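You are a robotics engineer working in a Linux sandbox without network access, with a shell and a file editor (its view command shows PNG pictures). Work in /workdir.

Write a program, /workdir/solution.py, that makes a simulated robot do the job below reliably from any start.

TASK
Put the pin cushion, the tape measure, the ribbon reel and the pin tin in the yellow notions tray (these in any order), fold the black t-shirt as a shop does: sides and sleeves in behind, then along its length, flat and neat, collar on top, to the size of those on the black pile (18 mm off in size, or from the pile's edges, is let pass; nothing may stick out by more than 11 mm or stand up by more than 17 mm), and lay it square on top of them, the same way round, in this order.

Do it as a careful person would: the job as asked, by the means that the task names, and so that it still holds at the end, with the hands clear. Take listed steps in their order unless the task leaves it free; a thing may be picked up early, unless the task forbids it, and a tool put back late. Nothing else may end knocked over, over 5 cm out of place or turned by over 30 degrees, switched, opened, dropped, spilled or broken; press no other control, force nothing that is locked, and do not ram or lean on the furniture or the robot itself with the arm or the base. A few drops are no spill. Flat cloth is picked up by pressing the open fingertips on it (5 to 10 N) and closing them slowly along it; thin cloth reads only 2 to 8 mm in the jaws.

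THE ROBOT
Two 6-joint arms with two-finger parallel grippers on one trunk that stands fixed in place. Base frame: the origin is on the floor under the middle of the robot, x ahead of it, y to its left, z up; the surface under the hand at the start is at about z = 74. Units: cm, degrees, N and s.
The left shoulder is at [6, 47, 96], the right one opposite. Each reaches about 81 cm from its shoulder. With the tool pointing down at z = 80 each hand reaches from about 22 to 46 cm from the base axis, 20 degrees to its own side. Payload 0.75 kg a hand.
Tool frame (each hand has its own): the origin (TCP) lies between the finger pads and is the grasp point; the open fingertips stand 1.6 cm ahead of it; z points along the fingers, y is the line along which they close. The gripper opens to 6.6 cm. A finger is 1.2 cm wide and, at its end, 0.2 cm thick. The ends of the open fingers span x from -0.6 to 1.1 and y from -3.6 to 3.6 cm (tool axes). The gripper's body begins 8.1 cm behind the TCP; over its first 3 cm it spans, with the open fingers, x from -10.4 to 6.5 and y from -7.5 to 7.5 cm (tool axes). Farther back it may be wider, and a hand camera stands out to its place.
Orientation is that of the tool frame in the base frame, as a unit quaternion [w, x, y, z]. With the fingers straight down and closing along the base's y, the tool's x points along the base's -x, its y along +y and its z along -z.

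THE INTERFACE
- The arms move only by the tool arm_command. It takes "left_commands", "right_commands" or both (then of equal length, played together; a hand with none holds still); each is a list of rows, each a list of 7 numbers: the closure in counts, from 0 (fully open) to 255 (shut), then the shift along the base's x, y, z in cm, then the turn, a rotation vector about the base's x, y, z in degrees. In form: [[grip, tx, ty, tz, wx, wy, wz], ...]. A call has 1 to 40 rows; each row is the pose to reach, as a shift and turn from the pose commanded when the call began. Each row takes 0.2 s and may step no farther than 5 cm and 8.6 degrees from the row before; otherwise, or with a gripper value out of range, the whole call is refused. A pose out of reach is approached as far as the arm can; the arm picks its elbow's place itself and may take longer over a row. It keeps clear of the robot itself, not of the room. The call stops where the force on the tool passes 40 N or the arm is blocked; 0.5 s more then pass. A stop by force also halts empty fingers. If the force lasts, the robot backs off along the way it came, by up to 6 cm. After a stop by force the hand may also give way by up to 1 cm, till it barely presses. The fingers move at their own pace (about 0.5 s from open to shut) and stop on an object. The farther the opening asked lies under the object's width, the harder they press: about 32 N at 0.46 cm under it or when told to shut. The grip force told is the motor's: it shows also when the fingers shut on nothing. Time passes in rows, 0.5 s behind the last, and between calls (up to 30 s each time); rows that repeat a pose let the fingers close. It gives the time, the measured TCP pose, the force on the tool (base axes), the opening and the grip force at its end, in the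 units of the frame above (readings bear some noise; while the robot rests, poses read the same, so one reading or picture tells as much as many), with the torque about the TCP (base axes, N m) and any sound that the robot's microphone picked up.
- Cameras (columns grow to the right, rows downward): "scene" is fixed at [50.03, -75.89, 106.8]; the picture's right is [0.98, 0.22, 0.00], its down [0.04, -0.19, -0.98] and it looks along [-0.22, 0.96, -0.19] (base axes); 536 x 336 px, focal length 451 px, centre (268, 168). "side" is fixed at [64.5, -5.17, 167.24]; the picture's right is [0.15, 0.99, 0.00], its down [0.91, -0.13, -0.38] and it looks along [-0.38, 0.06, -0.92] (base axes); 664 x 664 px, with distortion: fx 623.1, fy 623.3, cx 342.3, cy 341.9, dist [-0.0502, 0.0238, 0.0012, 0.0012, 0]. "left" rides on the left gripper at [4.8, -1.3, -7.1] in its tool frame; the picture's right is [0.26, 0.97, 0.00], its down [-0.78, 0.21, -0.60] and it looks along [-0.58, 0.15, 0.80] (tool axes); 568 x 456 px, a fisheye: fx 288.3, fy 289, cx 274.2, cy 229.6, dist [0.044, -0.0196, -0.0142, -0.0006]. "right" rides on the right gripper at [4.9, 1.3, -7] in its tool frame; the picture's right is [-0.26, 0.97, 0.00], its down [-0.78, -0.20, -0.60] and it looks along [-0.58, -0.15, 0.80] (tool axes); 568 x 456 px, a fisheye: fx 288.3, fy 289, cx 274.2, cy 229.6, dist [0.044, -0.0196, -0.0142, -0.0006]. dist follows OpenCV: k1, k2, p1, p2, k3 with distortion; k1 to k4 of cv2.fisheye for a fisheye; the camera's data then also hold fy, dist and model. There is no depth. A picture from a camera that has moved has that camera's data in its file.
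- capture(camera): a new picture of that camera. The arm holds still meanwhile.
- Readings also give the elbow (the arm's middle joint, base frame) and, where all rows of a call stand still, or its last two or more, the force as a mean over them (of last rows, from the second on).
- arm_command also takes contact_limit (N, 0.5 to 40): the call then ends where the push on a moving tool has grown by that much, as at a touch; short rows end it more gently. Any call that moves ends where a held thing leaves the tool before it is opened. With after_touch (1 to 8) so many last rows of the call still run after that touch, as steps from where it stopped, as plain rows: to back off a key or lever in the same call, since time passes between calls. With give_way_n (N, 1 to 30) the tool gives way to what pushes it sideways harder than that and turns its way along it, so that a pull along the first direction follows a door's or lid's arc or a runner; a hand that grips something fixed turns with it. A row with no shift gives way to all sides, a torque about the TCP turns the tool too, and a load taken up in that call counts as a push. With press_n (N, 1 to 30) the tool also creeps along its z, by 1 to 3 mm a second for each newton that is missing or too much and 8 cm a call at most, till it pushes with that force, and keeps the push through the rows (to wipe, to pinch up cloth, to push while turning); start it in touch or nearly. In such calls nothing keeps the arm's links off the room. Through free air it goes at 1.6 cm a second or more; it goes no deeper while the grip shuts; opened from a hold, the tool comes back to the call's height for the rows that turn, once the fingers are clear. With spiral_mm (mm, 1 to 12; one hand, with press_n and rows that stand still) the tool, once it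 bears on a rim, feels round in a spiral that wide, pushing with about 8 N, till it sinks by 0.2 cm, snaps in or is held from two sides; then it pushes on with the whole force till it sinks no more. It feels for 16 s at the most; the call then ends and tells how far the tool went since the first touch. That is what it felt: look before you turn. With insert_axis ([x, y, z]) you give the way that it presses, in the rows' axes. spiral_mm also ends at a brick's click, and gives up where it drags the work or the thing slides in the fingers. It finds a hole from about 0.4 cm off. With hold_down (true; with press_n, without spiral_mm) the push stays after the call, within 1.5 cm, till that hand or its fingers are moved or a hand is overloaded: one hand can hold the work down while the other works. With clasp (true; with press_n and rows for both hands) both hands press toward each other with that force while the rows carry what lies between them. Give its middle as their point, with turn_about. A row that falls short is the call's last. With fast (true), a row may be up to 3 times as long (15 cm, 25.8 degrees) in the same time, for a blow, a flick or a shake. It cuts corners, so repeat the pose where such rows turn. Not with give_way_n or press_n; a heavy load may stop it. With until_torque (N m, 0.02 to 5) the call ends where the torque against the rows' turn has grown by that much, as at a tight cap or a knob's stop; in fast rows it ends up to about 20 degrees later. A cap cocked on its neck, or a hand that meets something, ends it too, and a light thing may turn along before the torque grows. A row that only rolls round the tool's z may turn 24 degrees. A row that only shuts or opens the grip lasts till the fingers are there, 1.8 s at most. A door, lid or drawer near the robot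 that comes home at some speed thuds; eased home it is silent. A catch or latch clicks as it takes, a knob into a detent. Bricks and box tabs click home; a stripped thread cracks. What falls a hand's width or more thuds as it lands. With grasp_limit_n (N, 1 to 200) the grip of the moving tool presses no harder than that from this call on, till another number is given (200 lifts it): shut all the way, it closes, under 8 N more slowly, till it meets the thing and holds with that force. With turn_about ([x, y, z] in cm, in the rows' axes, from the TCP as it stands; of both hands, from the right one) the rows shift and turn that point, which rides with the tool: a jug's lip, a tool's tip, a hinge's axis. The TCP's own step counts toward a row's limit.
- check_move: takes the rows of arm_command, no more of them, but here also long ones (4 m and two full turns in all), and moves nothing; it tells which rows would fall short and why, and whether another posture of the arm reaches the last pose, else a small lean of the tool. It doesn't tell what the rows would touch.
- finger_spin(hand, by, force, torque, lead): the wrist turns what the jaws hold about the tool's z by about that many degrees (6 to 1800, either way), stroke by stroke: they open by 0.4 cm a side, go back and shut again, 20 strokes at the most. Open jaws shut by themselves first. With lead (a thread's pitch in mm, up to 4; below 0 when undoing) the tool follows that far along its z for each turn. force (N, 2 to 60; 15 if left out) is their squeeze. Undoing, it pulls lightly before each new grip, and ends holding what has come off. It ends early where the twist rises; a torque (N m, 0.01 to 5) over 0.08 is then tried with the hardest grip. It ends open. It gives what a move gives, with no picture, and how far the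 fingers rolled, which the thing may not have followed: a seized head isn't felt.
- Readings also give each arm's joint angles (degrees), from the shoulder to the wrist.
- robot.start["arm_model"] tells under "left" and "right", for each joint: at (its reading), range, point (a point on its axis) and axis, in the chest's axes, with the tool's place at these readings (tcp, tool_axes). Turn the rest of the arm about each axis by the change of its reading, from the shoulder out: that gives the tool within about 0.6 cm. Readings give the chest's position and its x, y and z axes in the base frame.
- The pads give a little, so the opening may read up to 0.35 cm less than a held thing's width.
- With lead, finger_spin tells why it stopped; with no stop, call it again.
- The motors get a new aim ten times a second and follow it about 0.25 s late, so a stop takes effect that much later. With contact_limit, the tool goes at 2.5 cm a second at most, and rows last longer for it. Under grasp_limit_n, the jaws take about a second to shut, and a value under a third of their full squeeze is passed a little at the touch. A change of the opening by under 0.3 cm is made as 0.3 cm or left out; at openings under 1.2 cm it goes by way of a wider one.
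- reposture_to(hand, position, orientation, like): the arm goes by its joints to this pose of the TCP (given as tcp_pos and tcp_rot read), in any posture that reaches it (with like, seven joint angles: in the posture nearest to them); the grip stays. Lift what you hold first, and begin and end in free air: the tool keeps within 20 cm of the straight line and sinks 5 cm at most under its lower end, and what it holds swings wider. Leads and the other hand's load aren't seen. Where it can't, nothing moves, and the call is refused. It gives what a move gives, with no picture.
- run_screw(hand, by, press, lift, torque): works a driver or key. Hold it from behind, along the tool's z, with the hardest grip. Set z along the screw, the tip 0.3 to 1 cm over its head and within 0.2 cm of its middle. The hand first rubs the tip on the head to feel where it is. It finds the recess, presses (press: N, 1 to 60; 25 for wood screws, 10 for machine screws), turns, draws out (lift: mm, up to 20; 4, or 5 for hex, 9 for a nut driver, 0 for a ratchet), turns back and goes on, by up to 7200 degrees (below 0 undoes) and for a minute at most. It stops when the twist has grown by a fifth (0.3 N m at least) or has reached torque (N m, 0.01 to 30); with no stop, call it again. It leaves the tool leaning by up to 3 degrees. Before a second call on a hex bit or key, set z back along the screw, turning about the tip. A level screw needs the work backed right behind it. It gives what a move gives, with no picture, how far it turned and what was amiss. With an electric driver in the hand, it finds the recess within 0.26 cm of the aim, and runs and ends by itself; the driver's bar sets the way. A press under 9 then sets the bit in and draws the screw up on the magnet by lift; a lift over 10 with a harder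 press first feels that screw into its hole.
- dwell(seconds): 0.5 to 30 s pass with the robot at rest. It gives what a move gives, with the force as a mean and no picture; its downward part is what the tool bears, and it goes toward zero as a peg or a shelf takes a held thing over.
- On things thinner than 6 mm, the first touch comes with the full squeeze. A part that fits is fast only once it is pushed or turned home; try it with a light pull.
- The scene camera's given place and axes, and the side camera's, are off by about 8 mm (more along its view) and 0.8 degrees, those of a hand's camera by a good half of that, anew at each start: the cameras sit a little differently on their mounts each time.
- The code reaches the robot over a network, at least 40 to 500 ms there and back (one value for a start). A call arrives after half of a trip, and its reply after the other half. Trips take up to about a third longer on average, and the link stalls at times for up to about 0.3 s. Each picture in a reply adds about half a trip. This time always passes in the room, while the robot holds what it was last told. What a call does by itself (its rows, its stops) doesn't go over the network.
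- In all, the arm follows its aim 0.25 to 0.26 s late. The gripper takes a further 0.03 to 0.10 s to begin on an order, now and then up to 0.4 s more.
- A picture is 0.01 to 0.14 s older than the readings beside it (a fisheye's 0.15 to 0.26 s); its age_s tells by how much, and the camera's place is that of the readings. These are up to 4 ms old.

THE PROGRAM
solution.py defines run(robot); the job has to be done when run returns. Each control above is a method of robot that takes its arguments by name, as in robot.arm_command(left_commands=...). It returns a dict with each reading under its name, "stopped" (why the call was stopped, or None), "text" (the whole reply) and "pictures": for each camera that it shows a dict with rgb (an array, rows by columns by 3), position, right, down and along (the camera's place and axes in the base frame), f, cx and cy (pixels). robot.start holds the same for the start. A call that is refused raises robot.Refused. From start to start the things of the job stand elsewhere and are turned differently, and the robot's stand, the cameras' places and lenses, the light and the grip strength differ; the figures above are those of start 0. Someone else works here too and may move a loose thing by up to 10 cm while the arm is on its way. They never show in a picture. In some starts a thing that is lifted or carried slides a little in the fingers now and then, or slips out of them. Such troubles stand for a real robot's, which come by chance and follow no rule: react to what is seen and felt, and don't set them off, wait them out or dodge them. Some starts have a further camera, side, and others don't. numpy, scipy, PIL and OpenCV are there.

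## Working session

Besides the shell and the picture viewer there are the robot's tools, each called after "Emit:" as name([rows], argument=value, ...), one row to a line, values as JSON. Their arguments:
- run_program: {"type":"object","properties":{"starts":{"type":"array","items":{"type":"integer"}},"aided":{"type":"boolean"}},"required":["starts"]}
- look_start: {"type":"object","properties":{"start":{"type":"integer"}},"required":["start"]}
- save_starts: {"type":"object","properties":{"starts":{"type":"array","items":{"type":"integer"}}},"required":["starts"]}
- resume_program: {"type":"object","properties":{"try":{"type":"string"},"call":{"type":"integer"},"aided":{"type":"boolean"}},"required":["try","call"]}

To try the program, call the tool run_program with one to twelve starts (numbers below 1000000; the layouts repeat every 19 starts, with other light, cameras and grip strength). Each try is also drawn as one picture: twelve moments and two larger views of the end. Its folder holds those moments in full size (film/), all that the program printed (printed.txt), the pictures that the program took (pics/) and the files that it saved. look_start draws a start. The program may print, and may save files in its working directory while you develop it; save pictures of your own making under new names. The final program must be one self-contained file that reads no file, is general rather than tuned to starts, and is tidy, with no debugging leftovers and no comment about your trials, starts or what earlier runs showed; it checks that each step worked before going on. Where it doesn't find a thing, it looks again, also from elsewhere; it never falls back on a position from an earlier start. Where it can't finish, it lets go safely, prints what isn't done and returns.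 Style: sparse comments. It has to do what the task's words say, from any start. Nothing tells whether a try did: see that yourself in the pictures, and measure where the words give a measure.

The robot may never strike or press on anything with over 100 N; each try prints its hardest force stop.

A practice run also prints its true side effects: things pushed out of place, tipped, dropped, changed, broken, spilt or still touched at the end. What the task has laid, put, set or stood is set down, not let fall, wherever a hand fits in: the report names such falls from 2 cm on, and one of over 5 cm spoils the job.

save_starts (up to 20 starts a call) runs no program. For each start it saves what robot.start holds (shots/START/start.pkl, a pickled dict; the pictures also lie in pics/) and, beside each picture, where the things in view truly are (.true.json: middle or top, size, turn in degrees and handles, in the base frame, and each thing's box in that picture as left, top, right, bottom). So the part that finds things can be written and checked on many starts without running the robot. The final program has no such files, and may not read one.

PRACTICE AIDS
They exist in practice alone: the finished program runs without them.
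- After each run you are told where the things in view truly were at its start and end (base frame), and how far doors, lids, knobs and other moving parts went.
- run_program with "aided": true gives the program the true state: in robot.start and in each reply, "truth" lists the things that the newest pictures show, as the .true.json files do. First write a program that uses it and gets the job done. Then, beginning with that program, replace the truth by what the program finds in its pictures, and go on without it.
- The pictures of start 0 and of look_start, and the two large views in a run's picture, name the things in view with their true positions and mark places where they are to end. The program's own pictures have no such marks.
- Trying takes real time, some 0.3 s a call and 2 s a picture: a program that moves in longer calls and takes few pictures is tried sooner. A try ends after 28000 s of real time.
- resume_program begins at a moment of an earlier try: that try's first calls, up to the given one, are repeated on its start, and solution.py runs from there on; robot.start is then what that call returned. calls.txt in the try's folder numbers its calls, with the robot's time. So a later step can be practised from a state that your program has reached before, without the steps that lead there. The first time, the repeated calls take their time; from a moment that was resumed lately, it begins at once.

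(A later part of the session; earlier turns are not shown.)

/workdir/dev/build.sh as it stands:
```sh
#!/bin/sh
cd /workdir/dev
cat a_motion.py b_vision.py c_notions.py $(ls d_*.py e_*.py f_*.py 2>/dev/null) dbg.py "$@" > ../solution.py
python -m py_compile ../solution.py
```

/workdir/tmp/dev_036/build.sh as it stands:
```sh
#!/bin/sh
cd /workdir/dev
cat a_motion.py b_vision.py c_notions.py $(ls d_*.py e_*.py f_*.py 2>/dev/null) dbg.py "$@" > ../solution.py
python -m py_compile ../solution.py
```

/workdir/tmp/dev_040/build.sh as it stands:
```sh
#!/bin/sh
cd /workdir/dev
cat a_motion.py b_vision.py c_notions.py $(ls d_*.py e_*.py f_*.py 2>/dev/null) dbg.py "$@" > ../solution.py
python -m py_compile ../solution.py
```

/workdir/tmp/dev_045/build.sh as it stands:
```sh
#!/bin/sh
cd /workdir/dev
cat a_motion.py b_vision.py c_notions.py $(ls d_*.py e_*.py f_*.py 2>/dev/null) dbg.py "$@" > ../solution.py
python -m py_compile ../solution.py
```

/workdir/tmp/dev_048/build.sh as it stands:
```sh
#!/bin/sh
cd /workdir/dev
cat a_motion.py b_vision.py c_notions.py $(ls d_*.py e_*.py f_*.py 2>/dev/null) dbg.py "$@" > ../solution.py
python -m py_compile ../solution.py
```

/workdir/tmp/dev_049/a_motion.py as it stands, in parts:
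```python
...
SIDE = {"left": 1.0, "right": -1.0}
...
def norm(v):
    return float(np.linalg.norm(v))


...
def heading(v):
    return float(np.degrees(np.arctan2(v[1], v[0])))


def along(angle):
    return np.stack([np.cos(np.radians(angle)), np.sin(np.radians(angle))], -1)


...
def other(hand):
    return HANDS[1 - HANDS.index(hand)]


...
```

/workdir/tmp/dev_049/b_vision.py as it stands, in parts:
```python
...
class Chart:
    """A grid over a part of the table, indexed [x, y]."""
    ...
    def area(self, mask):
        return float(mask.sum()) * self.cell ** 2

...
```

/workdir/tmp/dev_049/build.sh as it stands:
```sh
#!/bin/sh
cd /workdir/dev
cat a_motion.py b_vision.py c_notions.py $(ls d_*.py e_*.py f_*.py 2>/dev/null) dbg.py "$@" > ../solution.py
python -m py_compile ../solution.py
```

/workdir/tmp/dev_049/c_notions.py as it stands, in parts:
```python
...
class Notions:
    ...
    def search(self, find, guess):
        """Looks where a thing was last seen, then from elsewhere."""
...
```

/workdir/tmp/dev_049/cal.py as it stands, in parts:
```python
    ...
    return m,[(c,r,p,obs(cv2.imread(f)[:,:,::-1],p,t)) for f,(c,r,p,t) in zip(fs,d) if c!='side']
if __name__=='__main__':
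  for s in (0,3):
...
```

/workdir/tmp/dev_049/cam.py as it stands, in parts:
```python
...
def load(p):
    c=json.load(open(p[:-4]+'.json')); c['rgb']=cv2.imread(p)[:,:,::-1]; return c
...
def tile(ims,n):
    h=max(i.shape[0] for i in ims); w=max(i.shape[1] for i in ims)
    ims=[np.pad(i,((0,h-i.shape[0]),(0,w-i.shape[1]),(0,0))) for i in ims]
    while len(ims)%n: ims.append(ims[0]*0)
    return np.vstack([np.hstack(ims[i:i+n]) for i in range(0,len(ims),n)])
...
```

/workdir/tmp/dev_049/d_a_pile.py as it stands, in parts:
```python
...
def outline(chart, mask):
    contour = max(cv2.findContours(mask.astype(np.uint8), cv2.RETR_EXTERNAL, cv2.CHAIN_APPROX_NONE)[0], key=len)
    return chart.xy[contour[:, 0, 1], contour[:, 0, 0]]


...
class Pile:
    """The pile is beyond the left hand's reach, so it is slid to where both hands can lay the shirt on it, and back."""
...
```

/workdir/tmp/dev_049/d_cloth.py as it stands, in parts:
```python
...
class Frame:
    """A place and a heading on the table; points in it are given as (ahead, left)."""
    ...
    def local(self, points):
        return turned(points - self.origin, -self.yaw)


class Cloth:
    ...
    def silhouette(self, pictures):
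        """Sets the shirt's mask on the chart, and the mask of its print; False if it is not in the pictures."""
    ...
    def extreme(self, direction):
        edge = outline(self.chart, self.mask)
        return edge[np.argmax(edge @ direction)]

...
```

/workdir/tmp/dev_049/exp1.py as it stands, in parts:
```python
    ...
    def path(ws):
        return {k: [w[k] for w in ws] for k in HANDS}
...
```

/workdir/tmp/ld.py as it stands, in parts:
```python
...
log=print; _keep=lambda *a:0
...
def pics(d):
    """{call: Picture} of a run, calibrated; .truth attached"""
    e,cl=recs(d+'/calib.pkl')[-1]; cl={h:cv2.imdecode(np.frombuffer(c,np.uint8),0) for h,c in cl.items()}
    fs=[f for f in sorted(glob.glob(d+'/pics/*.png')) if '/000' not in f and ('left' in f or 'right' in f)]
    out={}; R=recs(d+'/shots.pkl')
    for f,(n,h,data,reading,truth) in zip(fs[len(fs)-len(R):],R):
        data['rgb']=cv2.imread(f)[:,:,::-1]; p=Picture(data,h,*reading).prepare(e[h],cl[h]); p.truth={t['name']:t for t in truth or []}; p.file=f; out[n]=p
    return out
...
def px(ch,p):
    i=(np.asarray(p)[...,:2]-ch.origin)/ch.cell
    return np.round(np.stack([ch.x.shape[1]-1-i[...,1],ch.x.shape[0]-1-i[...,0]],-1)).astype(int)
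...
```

```bash
cd /workdir; dev/build.sh; B="17 82 -42 42" H=260 C=5 python tmp/h.py 049_start2022:all; awk '/#347 pic/,/#356 pic/' runs/049_start2022/log.txt | cut -c1-330;  awk '/#374 pic/,/FAILED/' runs/049_start2022/log.txt | cut -c1-330
```

```text
[7159] #347 pic side {'own_corners': [[63.6, 19.4, 74.4], [63.4, -15.1, 75.2], [31.2, -22.8, 75.2], [31.3, 25.1, 75.9]], 'neck': [39.0, 0.0, 75.9], 'lies_open': 0.71, 'top_z': 78.8}
[7159] flat? [65.3, 6.99, 13.51] [1.33, 7.4, 16.87] 0.0
[7159] hem? [[0.1, [64.25, 1.4], -0.5, 17.1], [0.1, [64.25, 1.4], -0.5, 17.1]]
[7169] #348 t=724.7 l 15 to [64.1, 17.9, 74.2] tilt 29 err [0.5, -0.3, 1.2] F [-6, 2, 8] w 2.62   
[7169] #348 t=724.7 r 15 to [62.9, -15.2, 74.4] tilt 38 err [0.4, 0.0, 0.7] F [-5, -2, 2] w 2.65   
[7180] #349 t=725.8 r 1 to [62.9, -15.2, 73.9] tilt 38 err [0.7, 0.2, 1.1] F [-4, -2, 5] w 2.65   
[7200] #350 t=727.6 l 5 to [63.5, 17.6, 74.2] tilt 29 err [0.7, -0.1, 1.2] F [6, -2, 2] w 0.34 {'grasp_limit_n': 200}  
[7200] #350 t=727.6 r 5 to [62.3, -15.0, 73.9] tilt 38 err [0.9, 0.1, 1.2] F [6, 2, 2] w 0.2 {'grasp_limit_n': 200}  
[7200] TOUCH left 64.58 0.0 -0.73
[7200] TOUCH right 64.7 0.42 -0.7
[7215] #351 t=729.2 l 4 to [63.5, 17.6, 88.0] tilt 29 err [0.2, -0.1, 0.0] F [0, 0, -2] w 0.15   
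[7215] #351 t=729.2 r 4 to [62.3, -15.0, 88.0] tilt 38 err [0.3, 0.2, 0.0] F [1, 1, -2] w 0.2   
[7237] #352 t=732.0 l 10 to [48.0, 16.7, 125.0] tilt 59 err [0.1, -0.1, 0.3] F [0, 0, -2] w 0.15   
[7237] #352 t=732.0 r 10 to [48.0, -16.7, 125.0] tilt 59 err [0.3, 0.0, 0.3] F [1, 1, -2] w 0.18   
[7290] #353 t=737.9 l 25 to [24.5, 16.7, 75.3] tilt 0 err [1.3, -0.1, 0.4] F [0, -1, 0] w 0.15  stopped in row 25 (right hand): the held thing left the tool; the commanded pose is now the measured one NOTOK
[7290] #353 t=737.9 r 25 to [24.5, -16.7, 75.3] tilt 0 err [0.4, -0.1, 0.2] F [0, 0, 1] w 0.0  stopped in row 25 (right hand): the held thing left the tool; the commanded pose is now the measured one NOTOK
[7290] TEXT ["left hand out of reach, approached as far as the arm can: row 25 (row 25: the arm would meet the robot's body; short by 1.1 cm and 2.0 degrees)", 'stops so far: 3, the hardest at 40 N', 'stopped in row 25 (right hand): the held thing left the tool; the commanded pose is now the measured one']
[7290] SLIP the shirt slipped from the fingers
[7290] STEP
[7359] #354 t=746.5 l 39 to [36.0, 45.2, 91.0] tilt 14 err [-0.2, -0.1, -0.4] F [0, 0, 1] w 0.15   
[7359] #354 t=746.5 r 39 to [39.0, -5.0, 104.0] tilt 5 err [-0.1, -0.2, -0.2] F [-4, -5, -2] w 6.59   
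[7363] #355 pic right {'own_corners': [[34.1, 45.7, 89.1], [35.9, 18.8, 75.0], [48.3, -2.4, 74.5], [39.9, 10.9, 75.2]], 'neck': [39.9, 1.9, 76.4], 'lies_open': 0.34, 'top_z': 90.3}
[7363] LOWEST right [49.1, -2.8]
[7368] #356 pic side {'own_corners': [[34.1, 45.7, 89.0], [35.9, 18.8, 75.0], [48.3, -2.4, 74.5], [39.9, 10.9, 75.2]], 'neck': [39.9, 1.9, 76.4], 'lies_open': 0.34, 'top_z': 90.3}
[7743] #374 pic side {'own_corners': [[62.0, 17.9, 74.2], [59.1, -16.7, 75.1], [31.3, -23.0, 75.8], [31.0, 26.6, 75.4]], 'neck': [36.2, 0.4, 74.6], 'lies_open': 0.71, 'top_z': 76.8}
[7743] flat? [62.78, 1.62, -0.02] [1.15, 4.64, 7.02] 0.0
[7743] hem? [[0.14, [61.1, -0.25], -5.96, 17.34], [0.14, [61.1, -0.25], -5.96, 17.34]]
[7757] #375 t=793.1 l 16 to [62.3, 16.7, 74.2] tilt 23 err [0.3, -0.1, 1.2] F [-6, 2, 10] w 2.63   
[7757] #375 t=793.1 r 16 to [59.2, -16.2, 74.1] tilt 17 err [0.1, 0.3, 0.7] F [-5, -3, 9] w 2.63   
[7789] #376 t=795.4 l 5 to [61.7, 16.5, 74.2] tilt 23 err [0.7, 0.0, 1.2] F [5, -2, 2] w 0.15 {'grasp_limit_n': 200}  
[7789] #376 t=795.4 r 5 to [58.5, -16.2, 74.1] tilt 17 err [0.5, 0.4, 0.8] F [7, 2, 3] w 0.18 {'grasp_limit_n': 200}  
[7789] TOUCH left 63.49 0.0 -0.5
[7789] TOUCH right 60.9 0.0 -0.01
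[7809] #377 t=797.0 l 4 to [61.7, 16.5, 88.0] tilt 23 err [0.0, 0.1, 0.0] F [0, -1, -3] w 0.15   
[7809] #377 t=797.0 r 4 to [58.5, -16.2, 88.0] tilt 17 err [-0.1, 0.2, -0.4] F [1, 0, -2] w 0.18   
[7848] #378 t=799.9 l 10 to [48.0, 16.7, 125.0] tilt 59 err [0.1, 0.2, 0.3] F [0, -1, -1] w 0.13   
[7848] #378 t=799.9 r 10 to [48.0, -16.7, 125.0] tilt 59 err [0.0, 0.1, 0.1] F [0, 0, -2] w 0.17   
[7902] #379 t=806.0 l 25 to [24.5, 16.7, 75.3] tilt 0 err [1.3, 0.2, 0.6] F [0, -1, 1] w 0.13   NOTOK
[7902] #379 t=806.0 r 25 to [24.5, -16.7, 75.3] tilt 0 err [-0.1, 0.0, -0.1] F [0, 0, 1] w 0.15   NOTOK
[7902] TEXT ["left hand out of reach, approached as far as the arm can: row 25 (row 25: the arm would meet the robot's body; short by 1.2 cm and 2.0 degrees)", 'stops so far: 3, the hardest at 40 N']
[7902] SLIP the shirt slipped from the fingers
[7908] #380 t=807.0 l 1 to [25.8, 16.9, 75.0] tilt 2 err [-0.1, 0.0, 0.8] F [-1, 0, 2] w 0.13 {'contact_limit': 10}  NOTOK
[7908] TEXT ["left hand out of reach, approached as far as the arm can: row 1 (row 1: the arm would meet the robot's body; short by 1.5 cm and 1.0 degrees)", 'stops so far: 3, the hardest at 40 N']
[7922] #381 t=808.0 l 1 to [25.7, 17.0, 75.8] tilt 2 err [-0.2, 0.1, -0.1] F [1, -1, 0] w 6.57   
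[7936] #382 t=809.1 r 1 to [24.4, -16.7, 75.0] tilt 0 err [-0.1, -0.1, -0.3] F [0, 1, 2] w 0.15 {'contact_limit': 10}  
[7948] #383 t=810.5 r 1 to [24.4, -16.7, 75.0] tilt 0 err [-0.1, -0.2, -0.3] F [0, 0, 1] w 6.55   
[7966] #384 t=814.5 l 16 to [34.0, 32.0, 104.0] tilt 0 err [-0.5, 0.3, -0.5] F [-1, -1, -1] w 6.57   
[7970] #385 t=818.5 r 16 to [34.0, -32.0, 104.0] tilt 0 err [-0.5, -0.5, -0.4] F [0, 1, -2] w 6.55   
[7970] FAILED folding the shirt and laying it on the pile Traceback (most recent call last):
```

View /workdir/tmp/a.png

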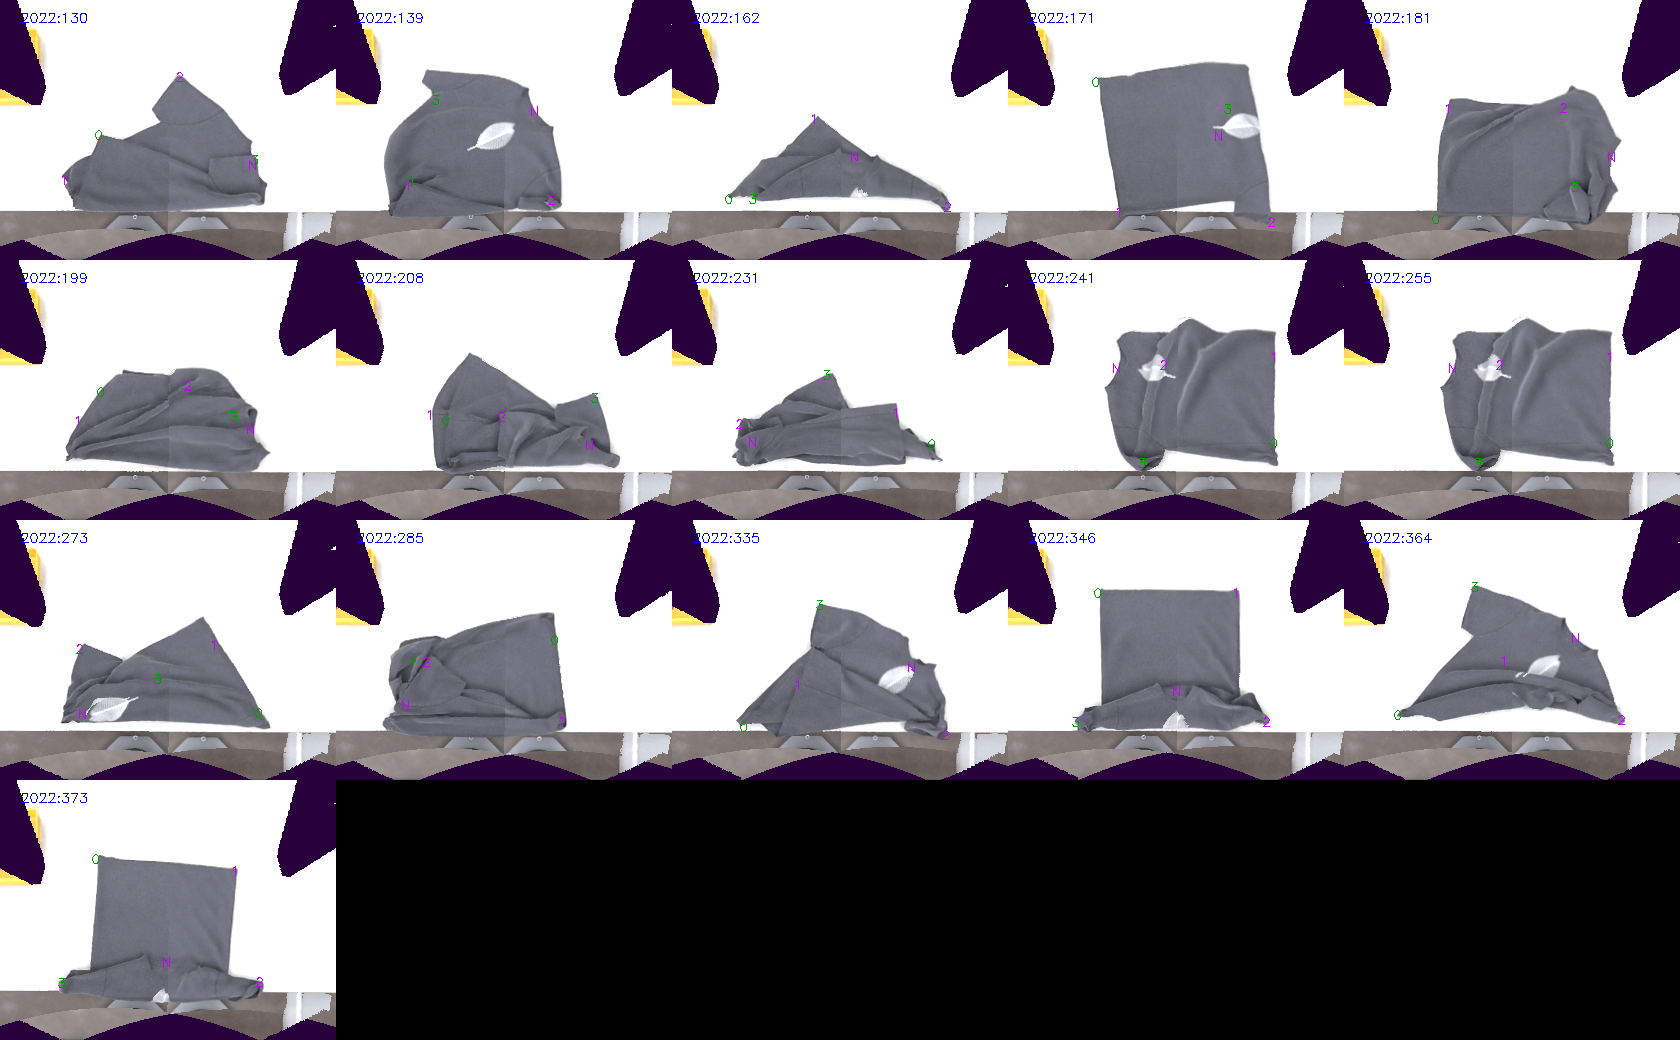

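```bash
cd /workdir; B="17 82 -42 42" H=215 C=6 python tmp/h.py 049_start2026:0-440 049_start2031:0-380; for s in 2026 2031; do grep -E "SPAN|hem\?|diagonal\?|FLAT|SLIP|pic side|NOTOK" runs/049_start$s/log.txt | awk '/FLAT/{exit} {print}' | sed -e 's/pic side.*//' | cut -c1-150 | tr '\n' ' ' | sed -e 's/\[ *[0-9]*\] #/\n#/g' -e 's/\[ *[0-9]*\] //g'; echo; done
```

```text
#89  hem? diagonal? {'left': [44.75, -16.3], 'right': [51.65, -39.1]} 12.85 3.63 
#98  SPAN 35.09 
#104  SPAN 44.52 
#110  SPAN 46.31 
#119  hem? diagonal? {'left': [28.55, 25.7], 'right': [27.95, -25.9]} 25.99 9.9 
#129  hem? diagonal? {'left': [26.15, 24.5], 'right': [26.45, -22.6]} 21.86 17.71 
#139  hem? 
#148  SPAN 44.14 
#153  SPAN 38.79 
#158  SPAN 44.48 
#168  hem? diagonal? {'left': [24.05, 22.7], 'right': [26.75, -24.1]} 24.69 13.9 
#178  hem? diagonal? {'left': [25.25, 25.7], 'right': [27.05, -23.2]} 26.58 -3.83 
#188  hem? 
#196  SPAN 50.21 
#205  hem? diagonal? {'left': [27.35, 25.7], 'right': [27.95, -26.8]} 27.42 10.64 
#214  hem? diagonal? {'left': [24.05, 26.3], 'right': [26.15, -21.7]} 28.9 18.85 
#223  hem? 
#232  SPAN 47.32 
#241  hem? diagonal? {'left': [25.55, 27.8], 'right': [27.05, -25.6]} 26.2 8.57 
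#252  hem? diagonal? {'left': [28.25, 14.9], 'right': [31.55, -31.0]} 28.19 13.46 
#262  hem? 
#270  SPAN 45.26 
#275  SPAN 45.93 
#280  SPAN 51.89 
#289  hem? diagonal? {'left': [26.45, 26.3], 'right': [26.75, -28.0]} 30.8 8.38 
#300  hem? [[0.7, [59.0, -0.1], -0.52, 16.5], [0.7, [59.0, -0.1], -0.52, 16.5]] 
#310  

#91  hem? diagonal? {'left': [47.35, -12.1], 'right': [54.25, -34.3]} 13.24 -9.46 
#101  SPAN 37.96 
#106  SPAN 47.41 
#117  hem? diagonal? {'left': [33.85, 26.9], 'right': [33.85, -25.6]} 18.9 3.75 
#125  SPAN 46.42 
#131  SPAN 45.04 
#137  SPAN 48.61 
#146  hem? diagonal? {'left': [31.45, 26.3], 'right': [31.15, -26.8]} 26.5 9.0 
#148 t=284.9 l 6 to [56.3, 8.3, 74.5] tilt 26 err [0.6, -0.2, 0.8] F [0, 0, 3] w 3.15 {'grasp_limit_n': 200} stopped in row 2 (right hand): the 
#148 t=284.9 r 6 to [32.3, -25.7, 74.4] tilt 0 err [0.3, -0.4, 0.2] F [-1, -2, 6] w 3.8 {'grasp_limit_n': 200} stopped in row 2 (right hand): t 
#158  hem? [[1.84, [58.6, -8.8], -10.51, 18.92], [1.84, [58.6, -8.8], -10.51, 18.92]] 
#172  hem? 
#180  SPAN 44.9 
#185  SPAN 46.84 
#191  SPAN 49.28 
#200  hem? diagonal? {'left': [30.55, 25.4], 'right': [32.05, -26.8]} 27.24 13.32 
#209  hem? diagonal? {'left': [30.55, 24.8], 'right': [33.85, -23.8]} 22.08 12.93 
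#219  hem? 
#228  SPAN 51.35 
#237  hem? [[1.27, [45.55, 16.85], 48.32, 16.47], [1.91, [45.1, 16.85], 53.24, 16.29]] 
#244  SPAN 52.11 
#253  hem? diagonal? {'left': [30.55, 26.0], 'right': [30.55, -28.9]} 26.7 5.55 
#262  hem? [[0.55, [67.3, -6.55], -0.52, 16.65], [0.55, [67.3, -6.55], -0.52, 16.65]] 
#268  hem? [[0.4, [58.9, -0.4], -0.51, 16.8], [0.4, [58.9, -0.4], -0.51, 16.8]] 
#278  hem? 
#287  SPAN 50.47 
#296  hem? diagonal? {'left': [30.55, 26.0], 'right': [31.75, -26.8]} 25.89 16.82 
#305  hem? [[0.53, [63.85, 0.35], -3.09, 16.67], [0.53, [63.85, 0.35], -3.09, 16.67]] 
#316  
```

View /workdir/tmp/a.png

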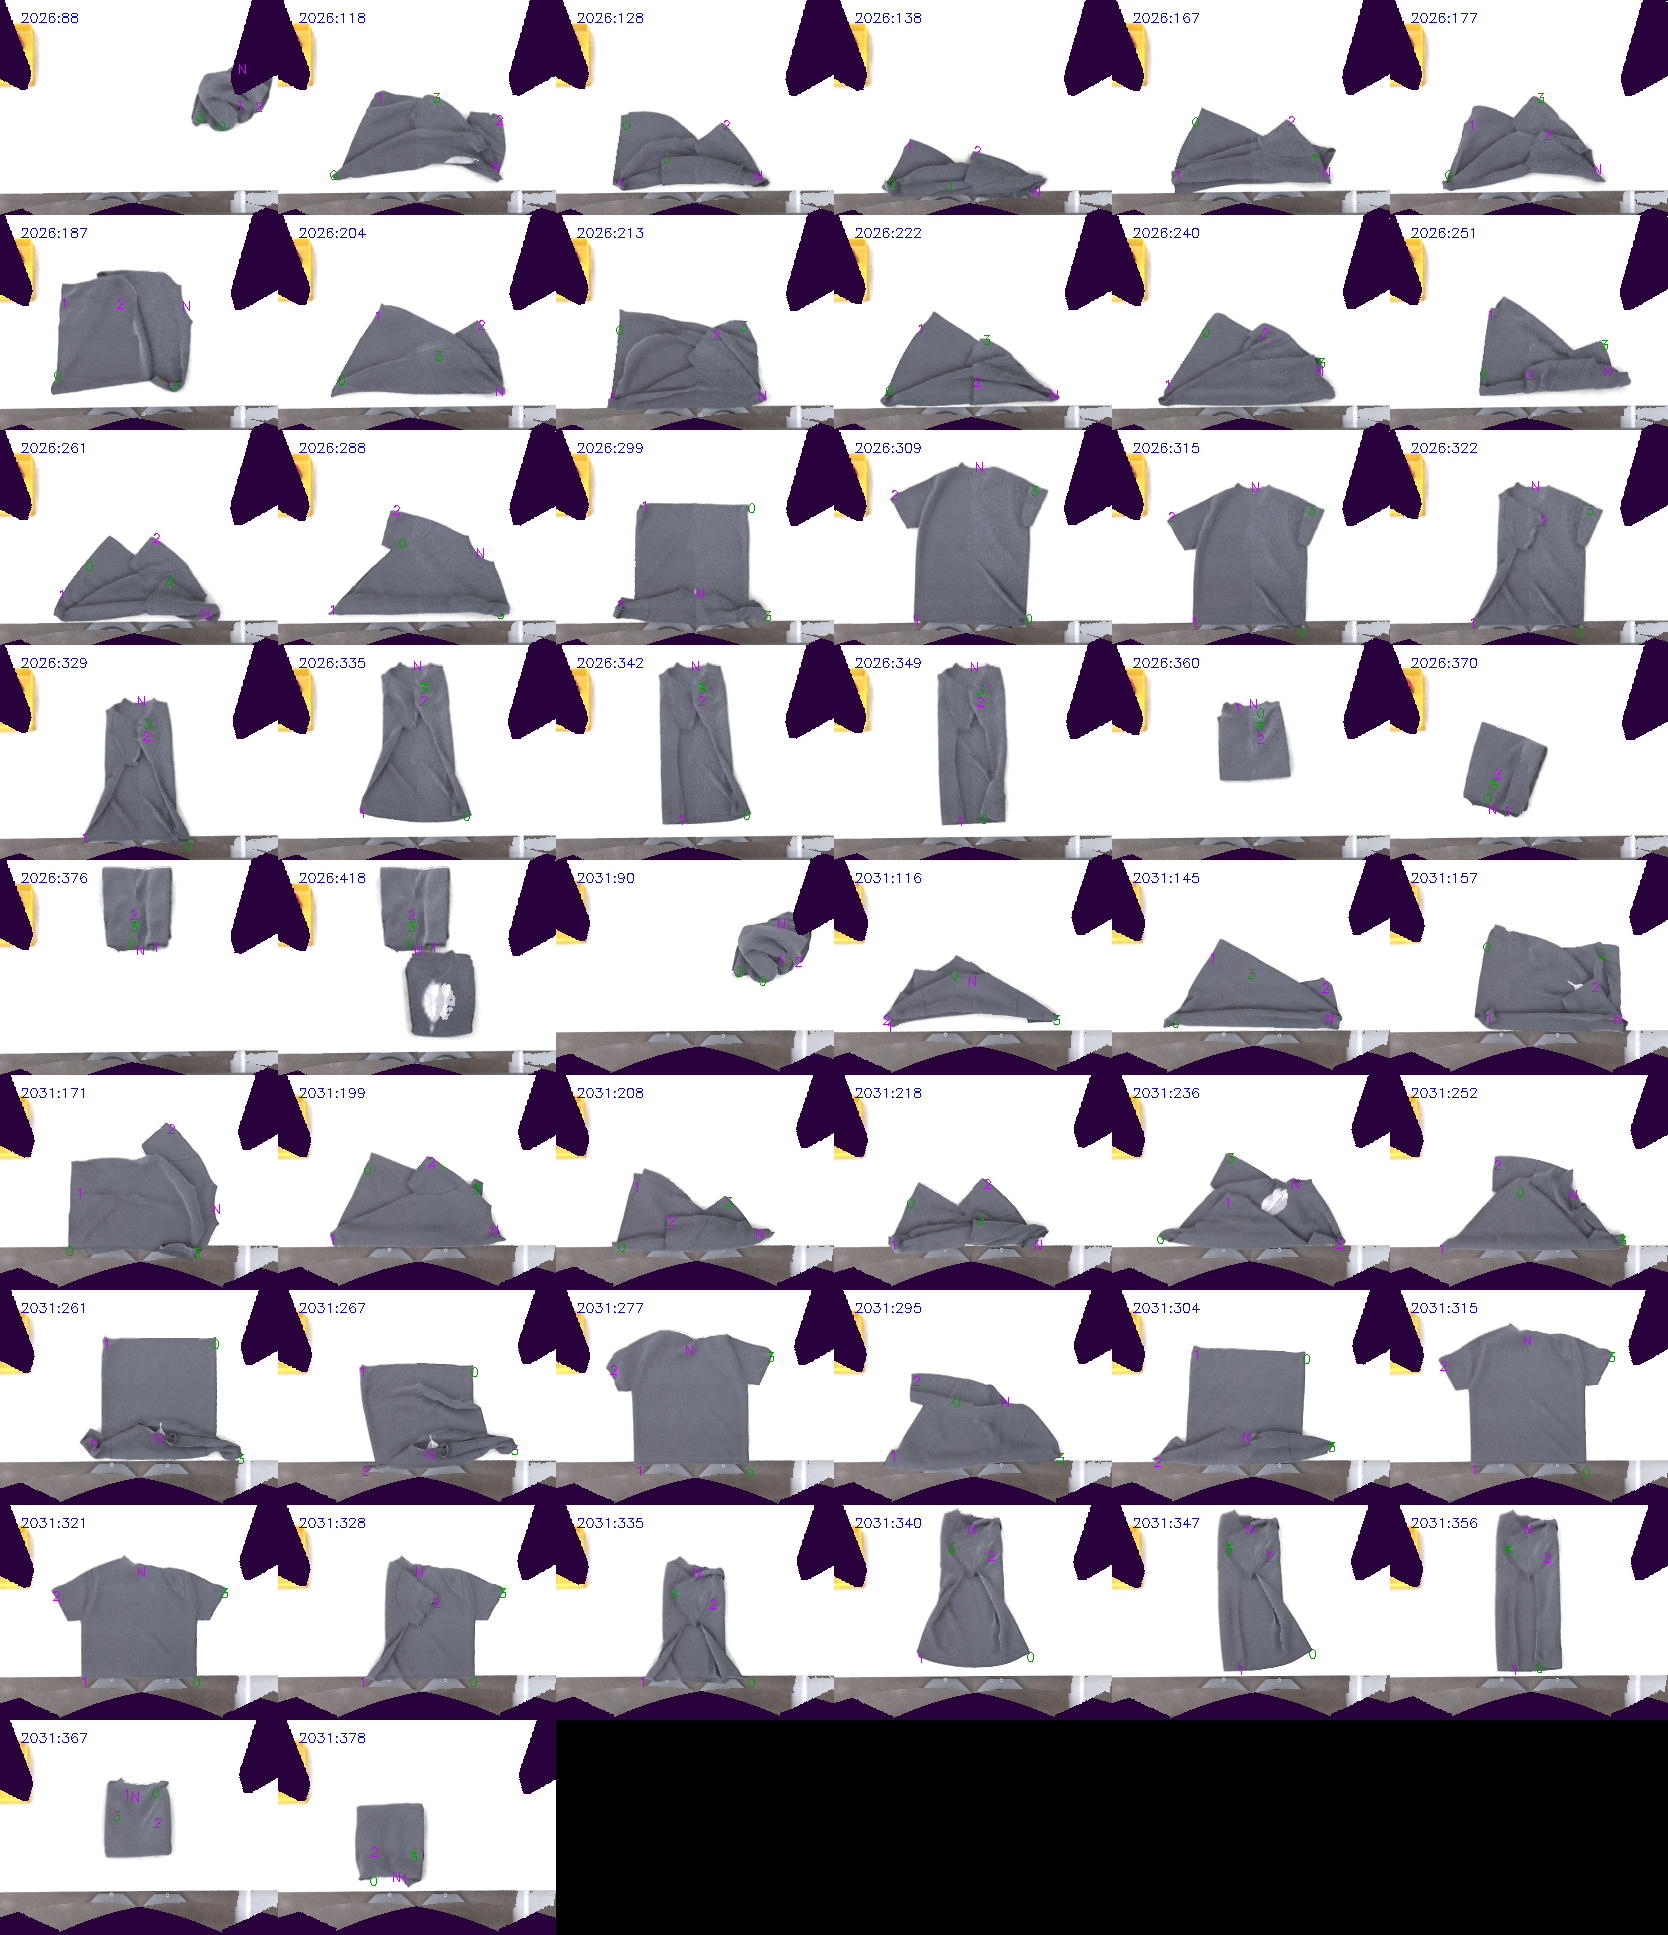

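```bash
cd /workdir; for b in 040 041 042 043 044 045 046 047 048 049; do echo $b $(ls -d runs/${b}_* 2>/dev/null | wc -l) $(cat runs/${b}_*/log.txt 2>/dev/null | grep -c "diagonal?") $(cat runs/${b}_*/log.txt 2>/dev/null | grep -c "STEP"); done
cat > tmp/ds.py <<'E'
exec(open('tmp/ld.py').read())
import re
out=[]
for d in sorted(glob.glob('runs/04[0-9]_*')):
    if not os.path.exists(d+'/log.txt'): continue
    L=open(d+'/log.txt').read().split('\n')
    m=[re.search(r'table (\S+) (\S+) pile (\[.*?\])',l) for l in L]; m=[x for x in m if x]
    if not m or not any(l.endswith('STEP') for l in L): continue
    near=float(m[0][1]); pose=eval(m[0][3]); P=pics(d)
    c=object.__new__(Stacker); c.near=near; c.chart=Chart(near+.3,near+58,-55,48,.3); c.pile=Pile(None,None,near,pose)
    prev=[]; on=False
    for i,l in enumerate(L):
        if l.endswith('STEP'): on=True; first=True
        if l.endswith('FLAT'): on=False
        if ' SPAN ' in l: prev.append(float(l.split()[-1]))
        m=re.search(r'#(\d+) pic right',l)
        if on and m and 'pic left' in L[i-1] and first:
            k=int(m[1]); first=False
            if k not in P or not c.silhouette([P[k-1],P[k]]): continue
            t=P[k].truth.get('black t-shirt') or P[k-1].truth.get('black t-shirt')
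            if not t or 'own_corners' not in t: continue
            out.append(dict(run=d[5:],k=k,near=near,mask=np.packbits(c.mask),print=np.packbits(c.print),seen=np.packbits(c.seen),shape=c.mask.shape,spans=prev,marks=np.array(t['own_corners']+[t['neck']])[:,:2],flat=any(x.endswith('FLAT') for x in L[i:i+5])))
            prev=[]
pickle.dump(out,open('tmp/ds.pkl','wb')); print(len(out),sum(bool(o['spans']) for o in out))
E
time python tmp/ds.py
```

```text
040 1 0 0
041 1 0 0
042 1 0 0
043 1 0 0
044 1 0 0
045 1 0 0
046 1 0 0
047 1 0 0
048 12 40 112
049 12 54 156
186 62
real	0m37.816s
user	0m34.329s
sys	0m1.433s
```

```bash
cd /workdir; cat > tmp/dv.py <<'E'
exec(open('tmp/ld.py').read())
D=pickle.load(open('tmp/ds.pkl','rb'))
def mk(o):
    c=object.__new__(Stacker); c.near=near=o['near']; c.chart=Chart(near+.3,near+58,-55,48,.3); n=np.prod(o['shape'])
    c.mask,c.print,c.seen=[np.unpackbits(o[k])[:n].reshape(o['shape'])>0 for k in ('mask','print','seen')]
    return c
def draw(o,c,extra=None):
    im=np.where(c.mask[...,None],np.array([120,120,120],np.uint8),np.uint8(255)); im[c.print]=(0,220,255); im=np.ascontiguousarray(im[::-1,::-1])
    for i,q in enumerate(o['marks']): cv2.putText(im,'0123N'[i],tuple((px(c.chart,q)+[-4,4]).tolist()),0,.5,(0,160,0) if i in (0,3) else (255,0,200),2)
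    if extra: extra(im)
    im=np.ascontiguousarray(im[35:,40:290]); cv2.putText(im,'%s:%d %s'%(o['run'][1:3]+o['run'][9:],o['k'],' '.join('%.0f'%s for s in o['spans'])),(2,12),0,.42,(255,0,0))
    return im
if __name__=='__main__' and len(sys.argv)>1 and sys.argv[1]=='show':
    cv2.imwrite('tmp/a.png',tile([draw(o,mk(o)) for o in D if o['spans']],7))
E
python tmp/dv.py show
```

```text
(no output)
```

View /workdir/tmp/a.png

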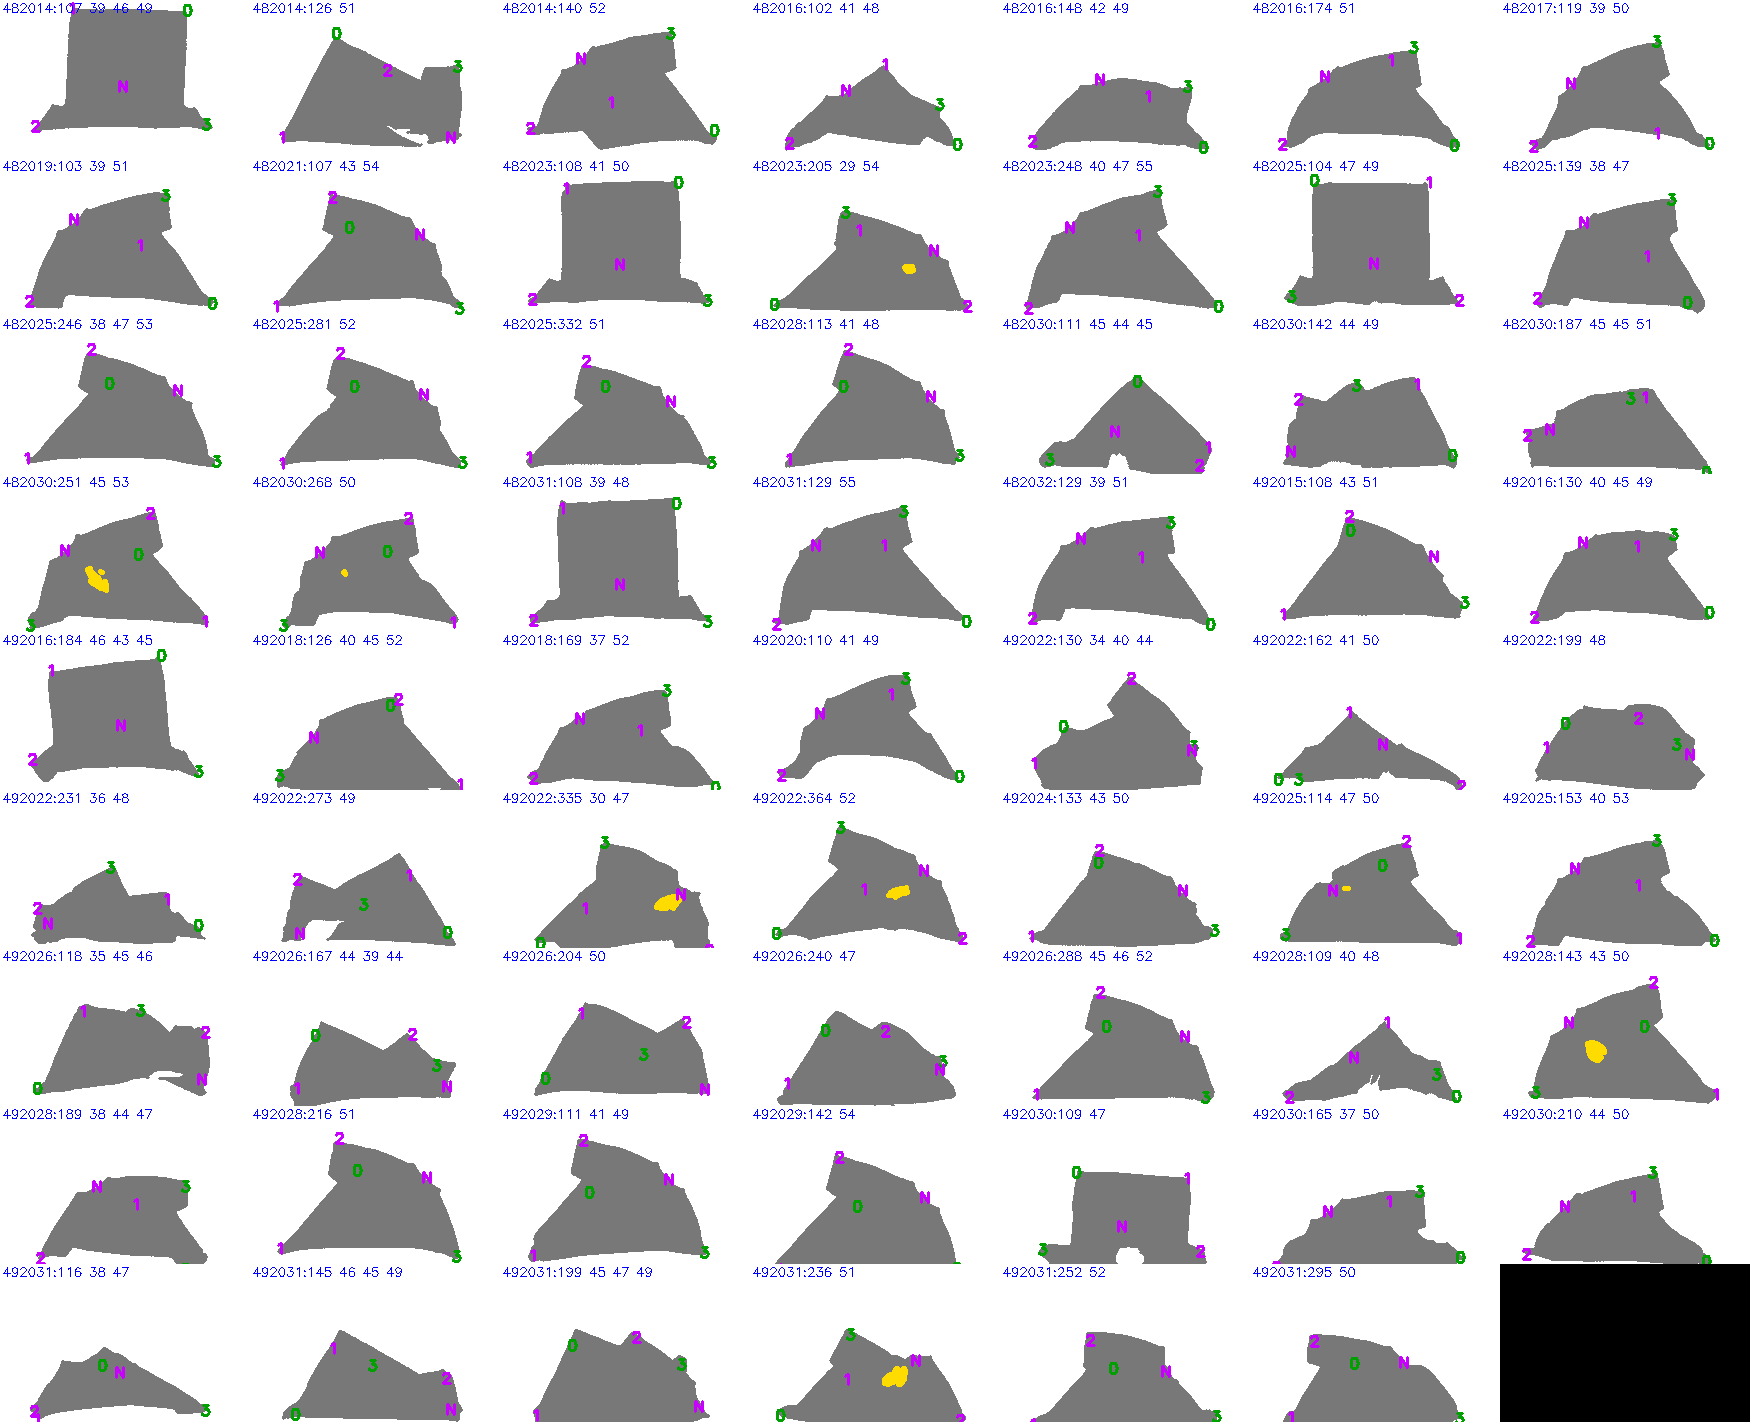

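```bash
cd /workdir; cat > tmp/df.py <<'E'
exec(open('tmp/dv.py').read())
def bay(c,a,b):
    """depth of the deepest bay between a and b (far side)"""
    e=outline(c.chart,c.mask); 
    f=Frame(a,heading(b-a)); p=f.local(e)
    return p
rows=[]
for o in D:
    if not o['spans']: continue
    c=mk(o); tips={h:c.extreme([-0.4,s]) for h,s in SIDE.items()}
    fold=Frame((tips['left']+tips['right'])/2,heading(tips['left']-tips['right'])-90)
    far=c.extreme(along(fold.yaw)); ahead,left=fold.local(far); hand='left' if left>0 else 'right'
    P=fold.local(c.chart.xy[c.mask]); ys=np.arange(-26,26.1,.5); prof=np.array([P[np.abs(P[:,1]-y)<.3,0].max(initial=-5) for y in ys])
    e=outline(c.chart,c.mask); ring=np.round(e*10).astype(np.int32)[:,None]
    hull=cv2.convexHull(ring,returnPoints=False); df=cv2.convexityDefects(ring,np.sort(hull,0)[::-1])[:,0]
    dn=dfar=0
    for a,b,m,dep in df:
        dep=dep/2560; q=fold.local(e[m]); 
        if max(fold.local(e[a])[0],fold.local(e[b])[0])<8: continue
        if (q[1]-left)*np.sign(left)>-3 : dn=max(dn,dep)
        else: dfar=max(dfar,dep)
    M=o['marks']; lab=lambda p:'0123N'[np.argmin(np.linalg.norm(M-p,axis=1))]
    kinds=lab(tips[hand])+lab(far)+lab(tips[other(hand)])
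    good=kinds[1] in '23' and kinds[2] in '23' and kinds[1]!=kinds[2]
    rows.append((good,'%s:%d %s span %.0f ahead %.0f left %3.0f  near %.0f other %.0f  dn %.1f df %.1f print %.0f'%(o['run'],o['k'],kinds,norm(tips['left']-tips['right']),ahead,left,norm(far-tips[hand]),norm(far-tips[other(hand)]),dn,dfar,c.chart.area(c.print))))
for g,r in sorted(rows): print(g,r)
E
python tmp/df.py
```

```text
False 048_start2014:107 213 span 54 ahead 36 left  14  near 39 other 55  dn 6.8 df 7.0 print 0
False 048_start2014:126 10N span 54 ahead 31 left  10  near 35 other 48  dn 0.4 df 6.9 print 0
False 048_start2016:102 012 span 51 ahead 24 left  -4  near 32 other 39  dn 2.3 df 2.3 print 0
False 048_start2016:148 2N0 span 53 ahead 20 left   1  near 33 other 34  dn 0.6 df 4.2 print 0
False 048_start2023:108 302 span 54 ahead 36 left -17  near 37 other 57  dn 6.5 df 7.6 print 0
False 048_start2025:104 213 span 53 ahead 36 left -15  near 37 other 55  dn 7.2 df 6.8 print 0
False 048_start2030:111 103 span 52 ahead 24 left  -5  near 32 other 39  dn 0.3 df 2.9 print 0
False 048_start2030:142 01N span 52 ahead 26 left -13  near 29 other 47  dn 0.5 df 3.6 print 0
False 048_start2030:187 012 span 53 ahead 24 left  -8  near 31 other 42  dn 0.6 df 2.6 print 0
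False 048_start2031:108 302 span 53 ahead 37 left -14  near 39 other 55  dn 6.8 df 6.9 print 0
False 049_start2016:130 012 span 53 ahead 27 left  -4  near 34 other 41  dn 4.7 df 1.0 print 0
False 049_start2016:184 302 span 50 ahead 35 left -11  near 38 other 51  dn 5.3 df 5.3 print 0
False 049_start2022:130 N21 span 48 ahead 32 left  -3  near 38 other 42  dn 1.4 df 6.6 print 0
False 049_start2022:162 012 span 56 ahead 21 left   6  near 30 other 40  dn 1.8 df 1.9 print 0
False 049_start2022:199 10N span 51 ahead 22 left  10  near 27 other 42  dn 0.6 df 2.5 print 0
False 049_start2022:231 N30 span 52 ahead 21 left   2  near 32 other 35  dn 1.9 df 5.8 print 0
False 049_start2022:273 01N span 52 ahead 27 left  -9  near 32 other 44  dn 0.4 df 6.4 print 0
False 049_start2026:118 01N span 52 ahead 26 left  10  near 30 other 44  dn 1.7 df 4.0 print 0
False 049_start2026:167 10N span 47 ahead 25 left  14  near 26 other 45  dn 0.8 df 6.1 print 0
False 049_start2026:204 01N span 53 ahead 27 left  11  near 32 other 46  dn 0.5 df 5.4 print 0
False 049_start2026:240 10N span 53 ahead 26 left   9  near 32 other 44  dn 0.9 df 3.2 print 0
False 049_start2028:109 012 span 52 ahead 23 left  -4  near 32 other 37  dn 2.8 df 2.1 print 0
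False 049_start2030:109 302 span 50 ahead 25 left   3  near 34 other 38  dn 7.6 df 4.4 print 0
False 049_start2031:116 203 span 52 ahead 19 left   4  near 29 other 35  dn 2.4 df 0.6 print 0
False 049_start2031:145 01N span 53 ahead 26 left   9  near 32 other 44  dn 1.9 df 4.1 print 0
False 049_start2031:199 10N span 52 ahead 27 left  13  near 30 other 48  dn 0.9 df 4.2 print 0
True 048_start2014:140 032 span 57 ahead 31 left -13  near 35 other 52  dn 6.8 df 2.1 print 0
True 048_start2016:174 032 span 53 ahead 29 left -13  near 32 other 49  dn 5.1 df 0.7 print 0
True 048_start2017:119 032 span 53 ahead 31 left -11  near 34 other 49  dn 5.5 df 2.0 print 0
True 048_start2019:103 032 span 56 ahead 33 left -10  near 38 other 51  dn 6.2 df 1.2 print 0
True 048_start2021:107 123 span 56 ahead 33 left  11  near 37 other 51  dn 6.4 df 2.1 print 0
True 048_start2023:205 032 span 58 ahead 28 left   7  near 36 other 46  dn 5.4 df 1.2 print 11
True 048_start2023:248 032 span 57 ahead 35 left -10  near 39 other 52  dn 6.6 df 1.4 print 0
True 048_start2025:139 032 span 50 ahead 32 left -14  near 34 other 51  dn 4.7 df 1.5 print 0
True 048_start2025:246 123 span 56 ahead 33 left   8  near 38 other 49  dn 6.5 df 1.4 print 0
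True 048_start2025:281 123 span 54 ahead 32 left   8  near 37 other 48  dn 5.9 df 2.2 print 0
True 048_start2025:332 123 span 55 ahead 29 left   9  near 35 other 46  dn 6.4 df 1.4 print 0
True 048_start2028:113 123 span 52 ahead 34 left   7  near 39 other 47  dn 4.4 df 1.3 print 0
True 048_start2030:251 123 span 54 ahead 33 left -10  near 38 other 50  dn 6.2 df 1.8 print 33
True 048_start2030:268 123 span 53 ahead 31 left -12  near 34 other 49  dn 6.4 df 1.4 print 4
True 048_start2031:129 032 span 57 ahead 34 left -10  near 38 other 51  dn 6.7 df 1.1 print 0
True 048_start2032:129 032 span 53 ahead 32 left -14  near 34 other 51  dn 4.9 df 1.1 print 0
True 049_start2015:108 123 span 53 ahead 30 left   7  near 36 other 45  dn 2.5 df 1.5 print 0
True 049_start2018:126 123 span 55 ahead 27 left  -8  near 34 other 45  dn 2.9 df 1.6 print 0
True 049_start2018:169 032 span 56 ahead 28 left -12  near 32 other 49  dn 7.2 df 1.5 print 0
True 049_start2020:110 032 span 54 ahead 31 left -10  near 35 other 48  dn 4.6 df 2.7 print 0
True 049_start2022:335 032 span 53 ahead 30 left   5  near 36 other 43  dn 4.7 df 2.7 print 31
True 049_start2022:364 032 span 57 ahead 33 left   9  near 38 other 50  dn 6.5 df 1.4 print 21
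True 049_start2024:133 123 span 55 ahead 26 left   7  near 33 other 43  dn 2.5 df 1.9 print 0
True 049_start2025:114 123 span 53 ahead 30 left -11  near 34 other 48  dn 5.1 df 2.3 print 4
True 049_start2025:153 032 span 56 ahead 31 left -11  near 35 other 50  dn 6.1 df 1.2 print 0
True 049_start2026:288 123 span 54 ahead 31 left   8  near 36 other 47  dn 6.0 df 1.6 print 0
True 049_start2028:143 123 span 57 ahead 33 left  -9  near 39 other 50  dn 6.8 df 1.2 print 33
True 049_start2028:189 032 span 50 ahead 25 left -10  near 29 other 43  dn 5.7 df 1.3 print 0
True 049_start2028:216 123 span 54 ahead 34 left  10  near 38 other 50  dn 6.6 df 1.0 print 0
True 049_start2029:111 123 span 54 ahead 35 left  11  near 38 other 51  dn 6.0 df 1.3 print 0
True 049_start2029:142 123 span 54 ahead 33 left   8  near 38 other 48  dn 6.5 df 1.3 print 0
True 049_start2030:165 032 span 56 ahead 21 left -12  near 26 other 45  dn 7.7 df 1.7 print 0
True 049_start2030:210 032 span 55 ahead 26 left -10  near 31 other 45  dn 5.8 df 0.8 print 0
True 049_start2031:236 032 span 56 ahead 26 left   8  near 32 other 45  dn 4.2 df 3.5 print 36
True 049_start2031:252 123 span 55 ahead 27 left   6  near 35 other 42  dn 5.7 df 3.8 print 0
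True 049_start2031:295 123 span 53 ahead 26 left  17  near 28 other 50  dn 5.9 df 2.2 print 0
```

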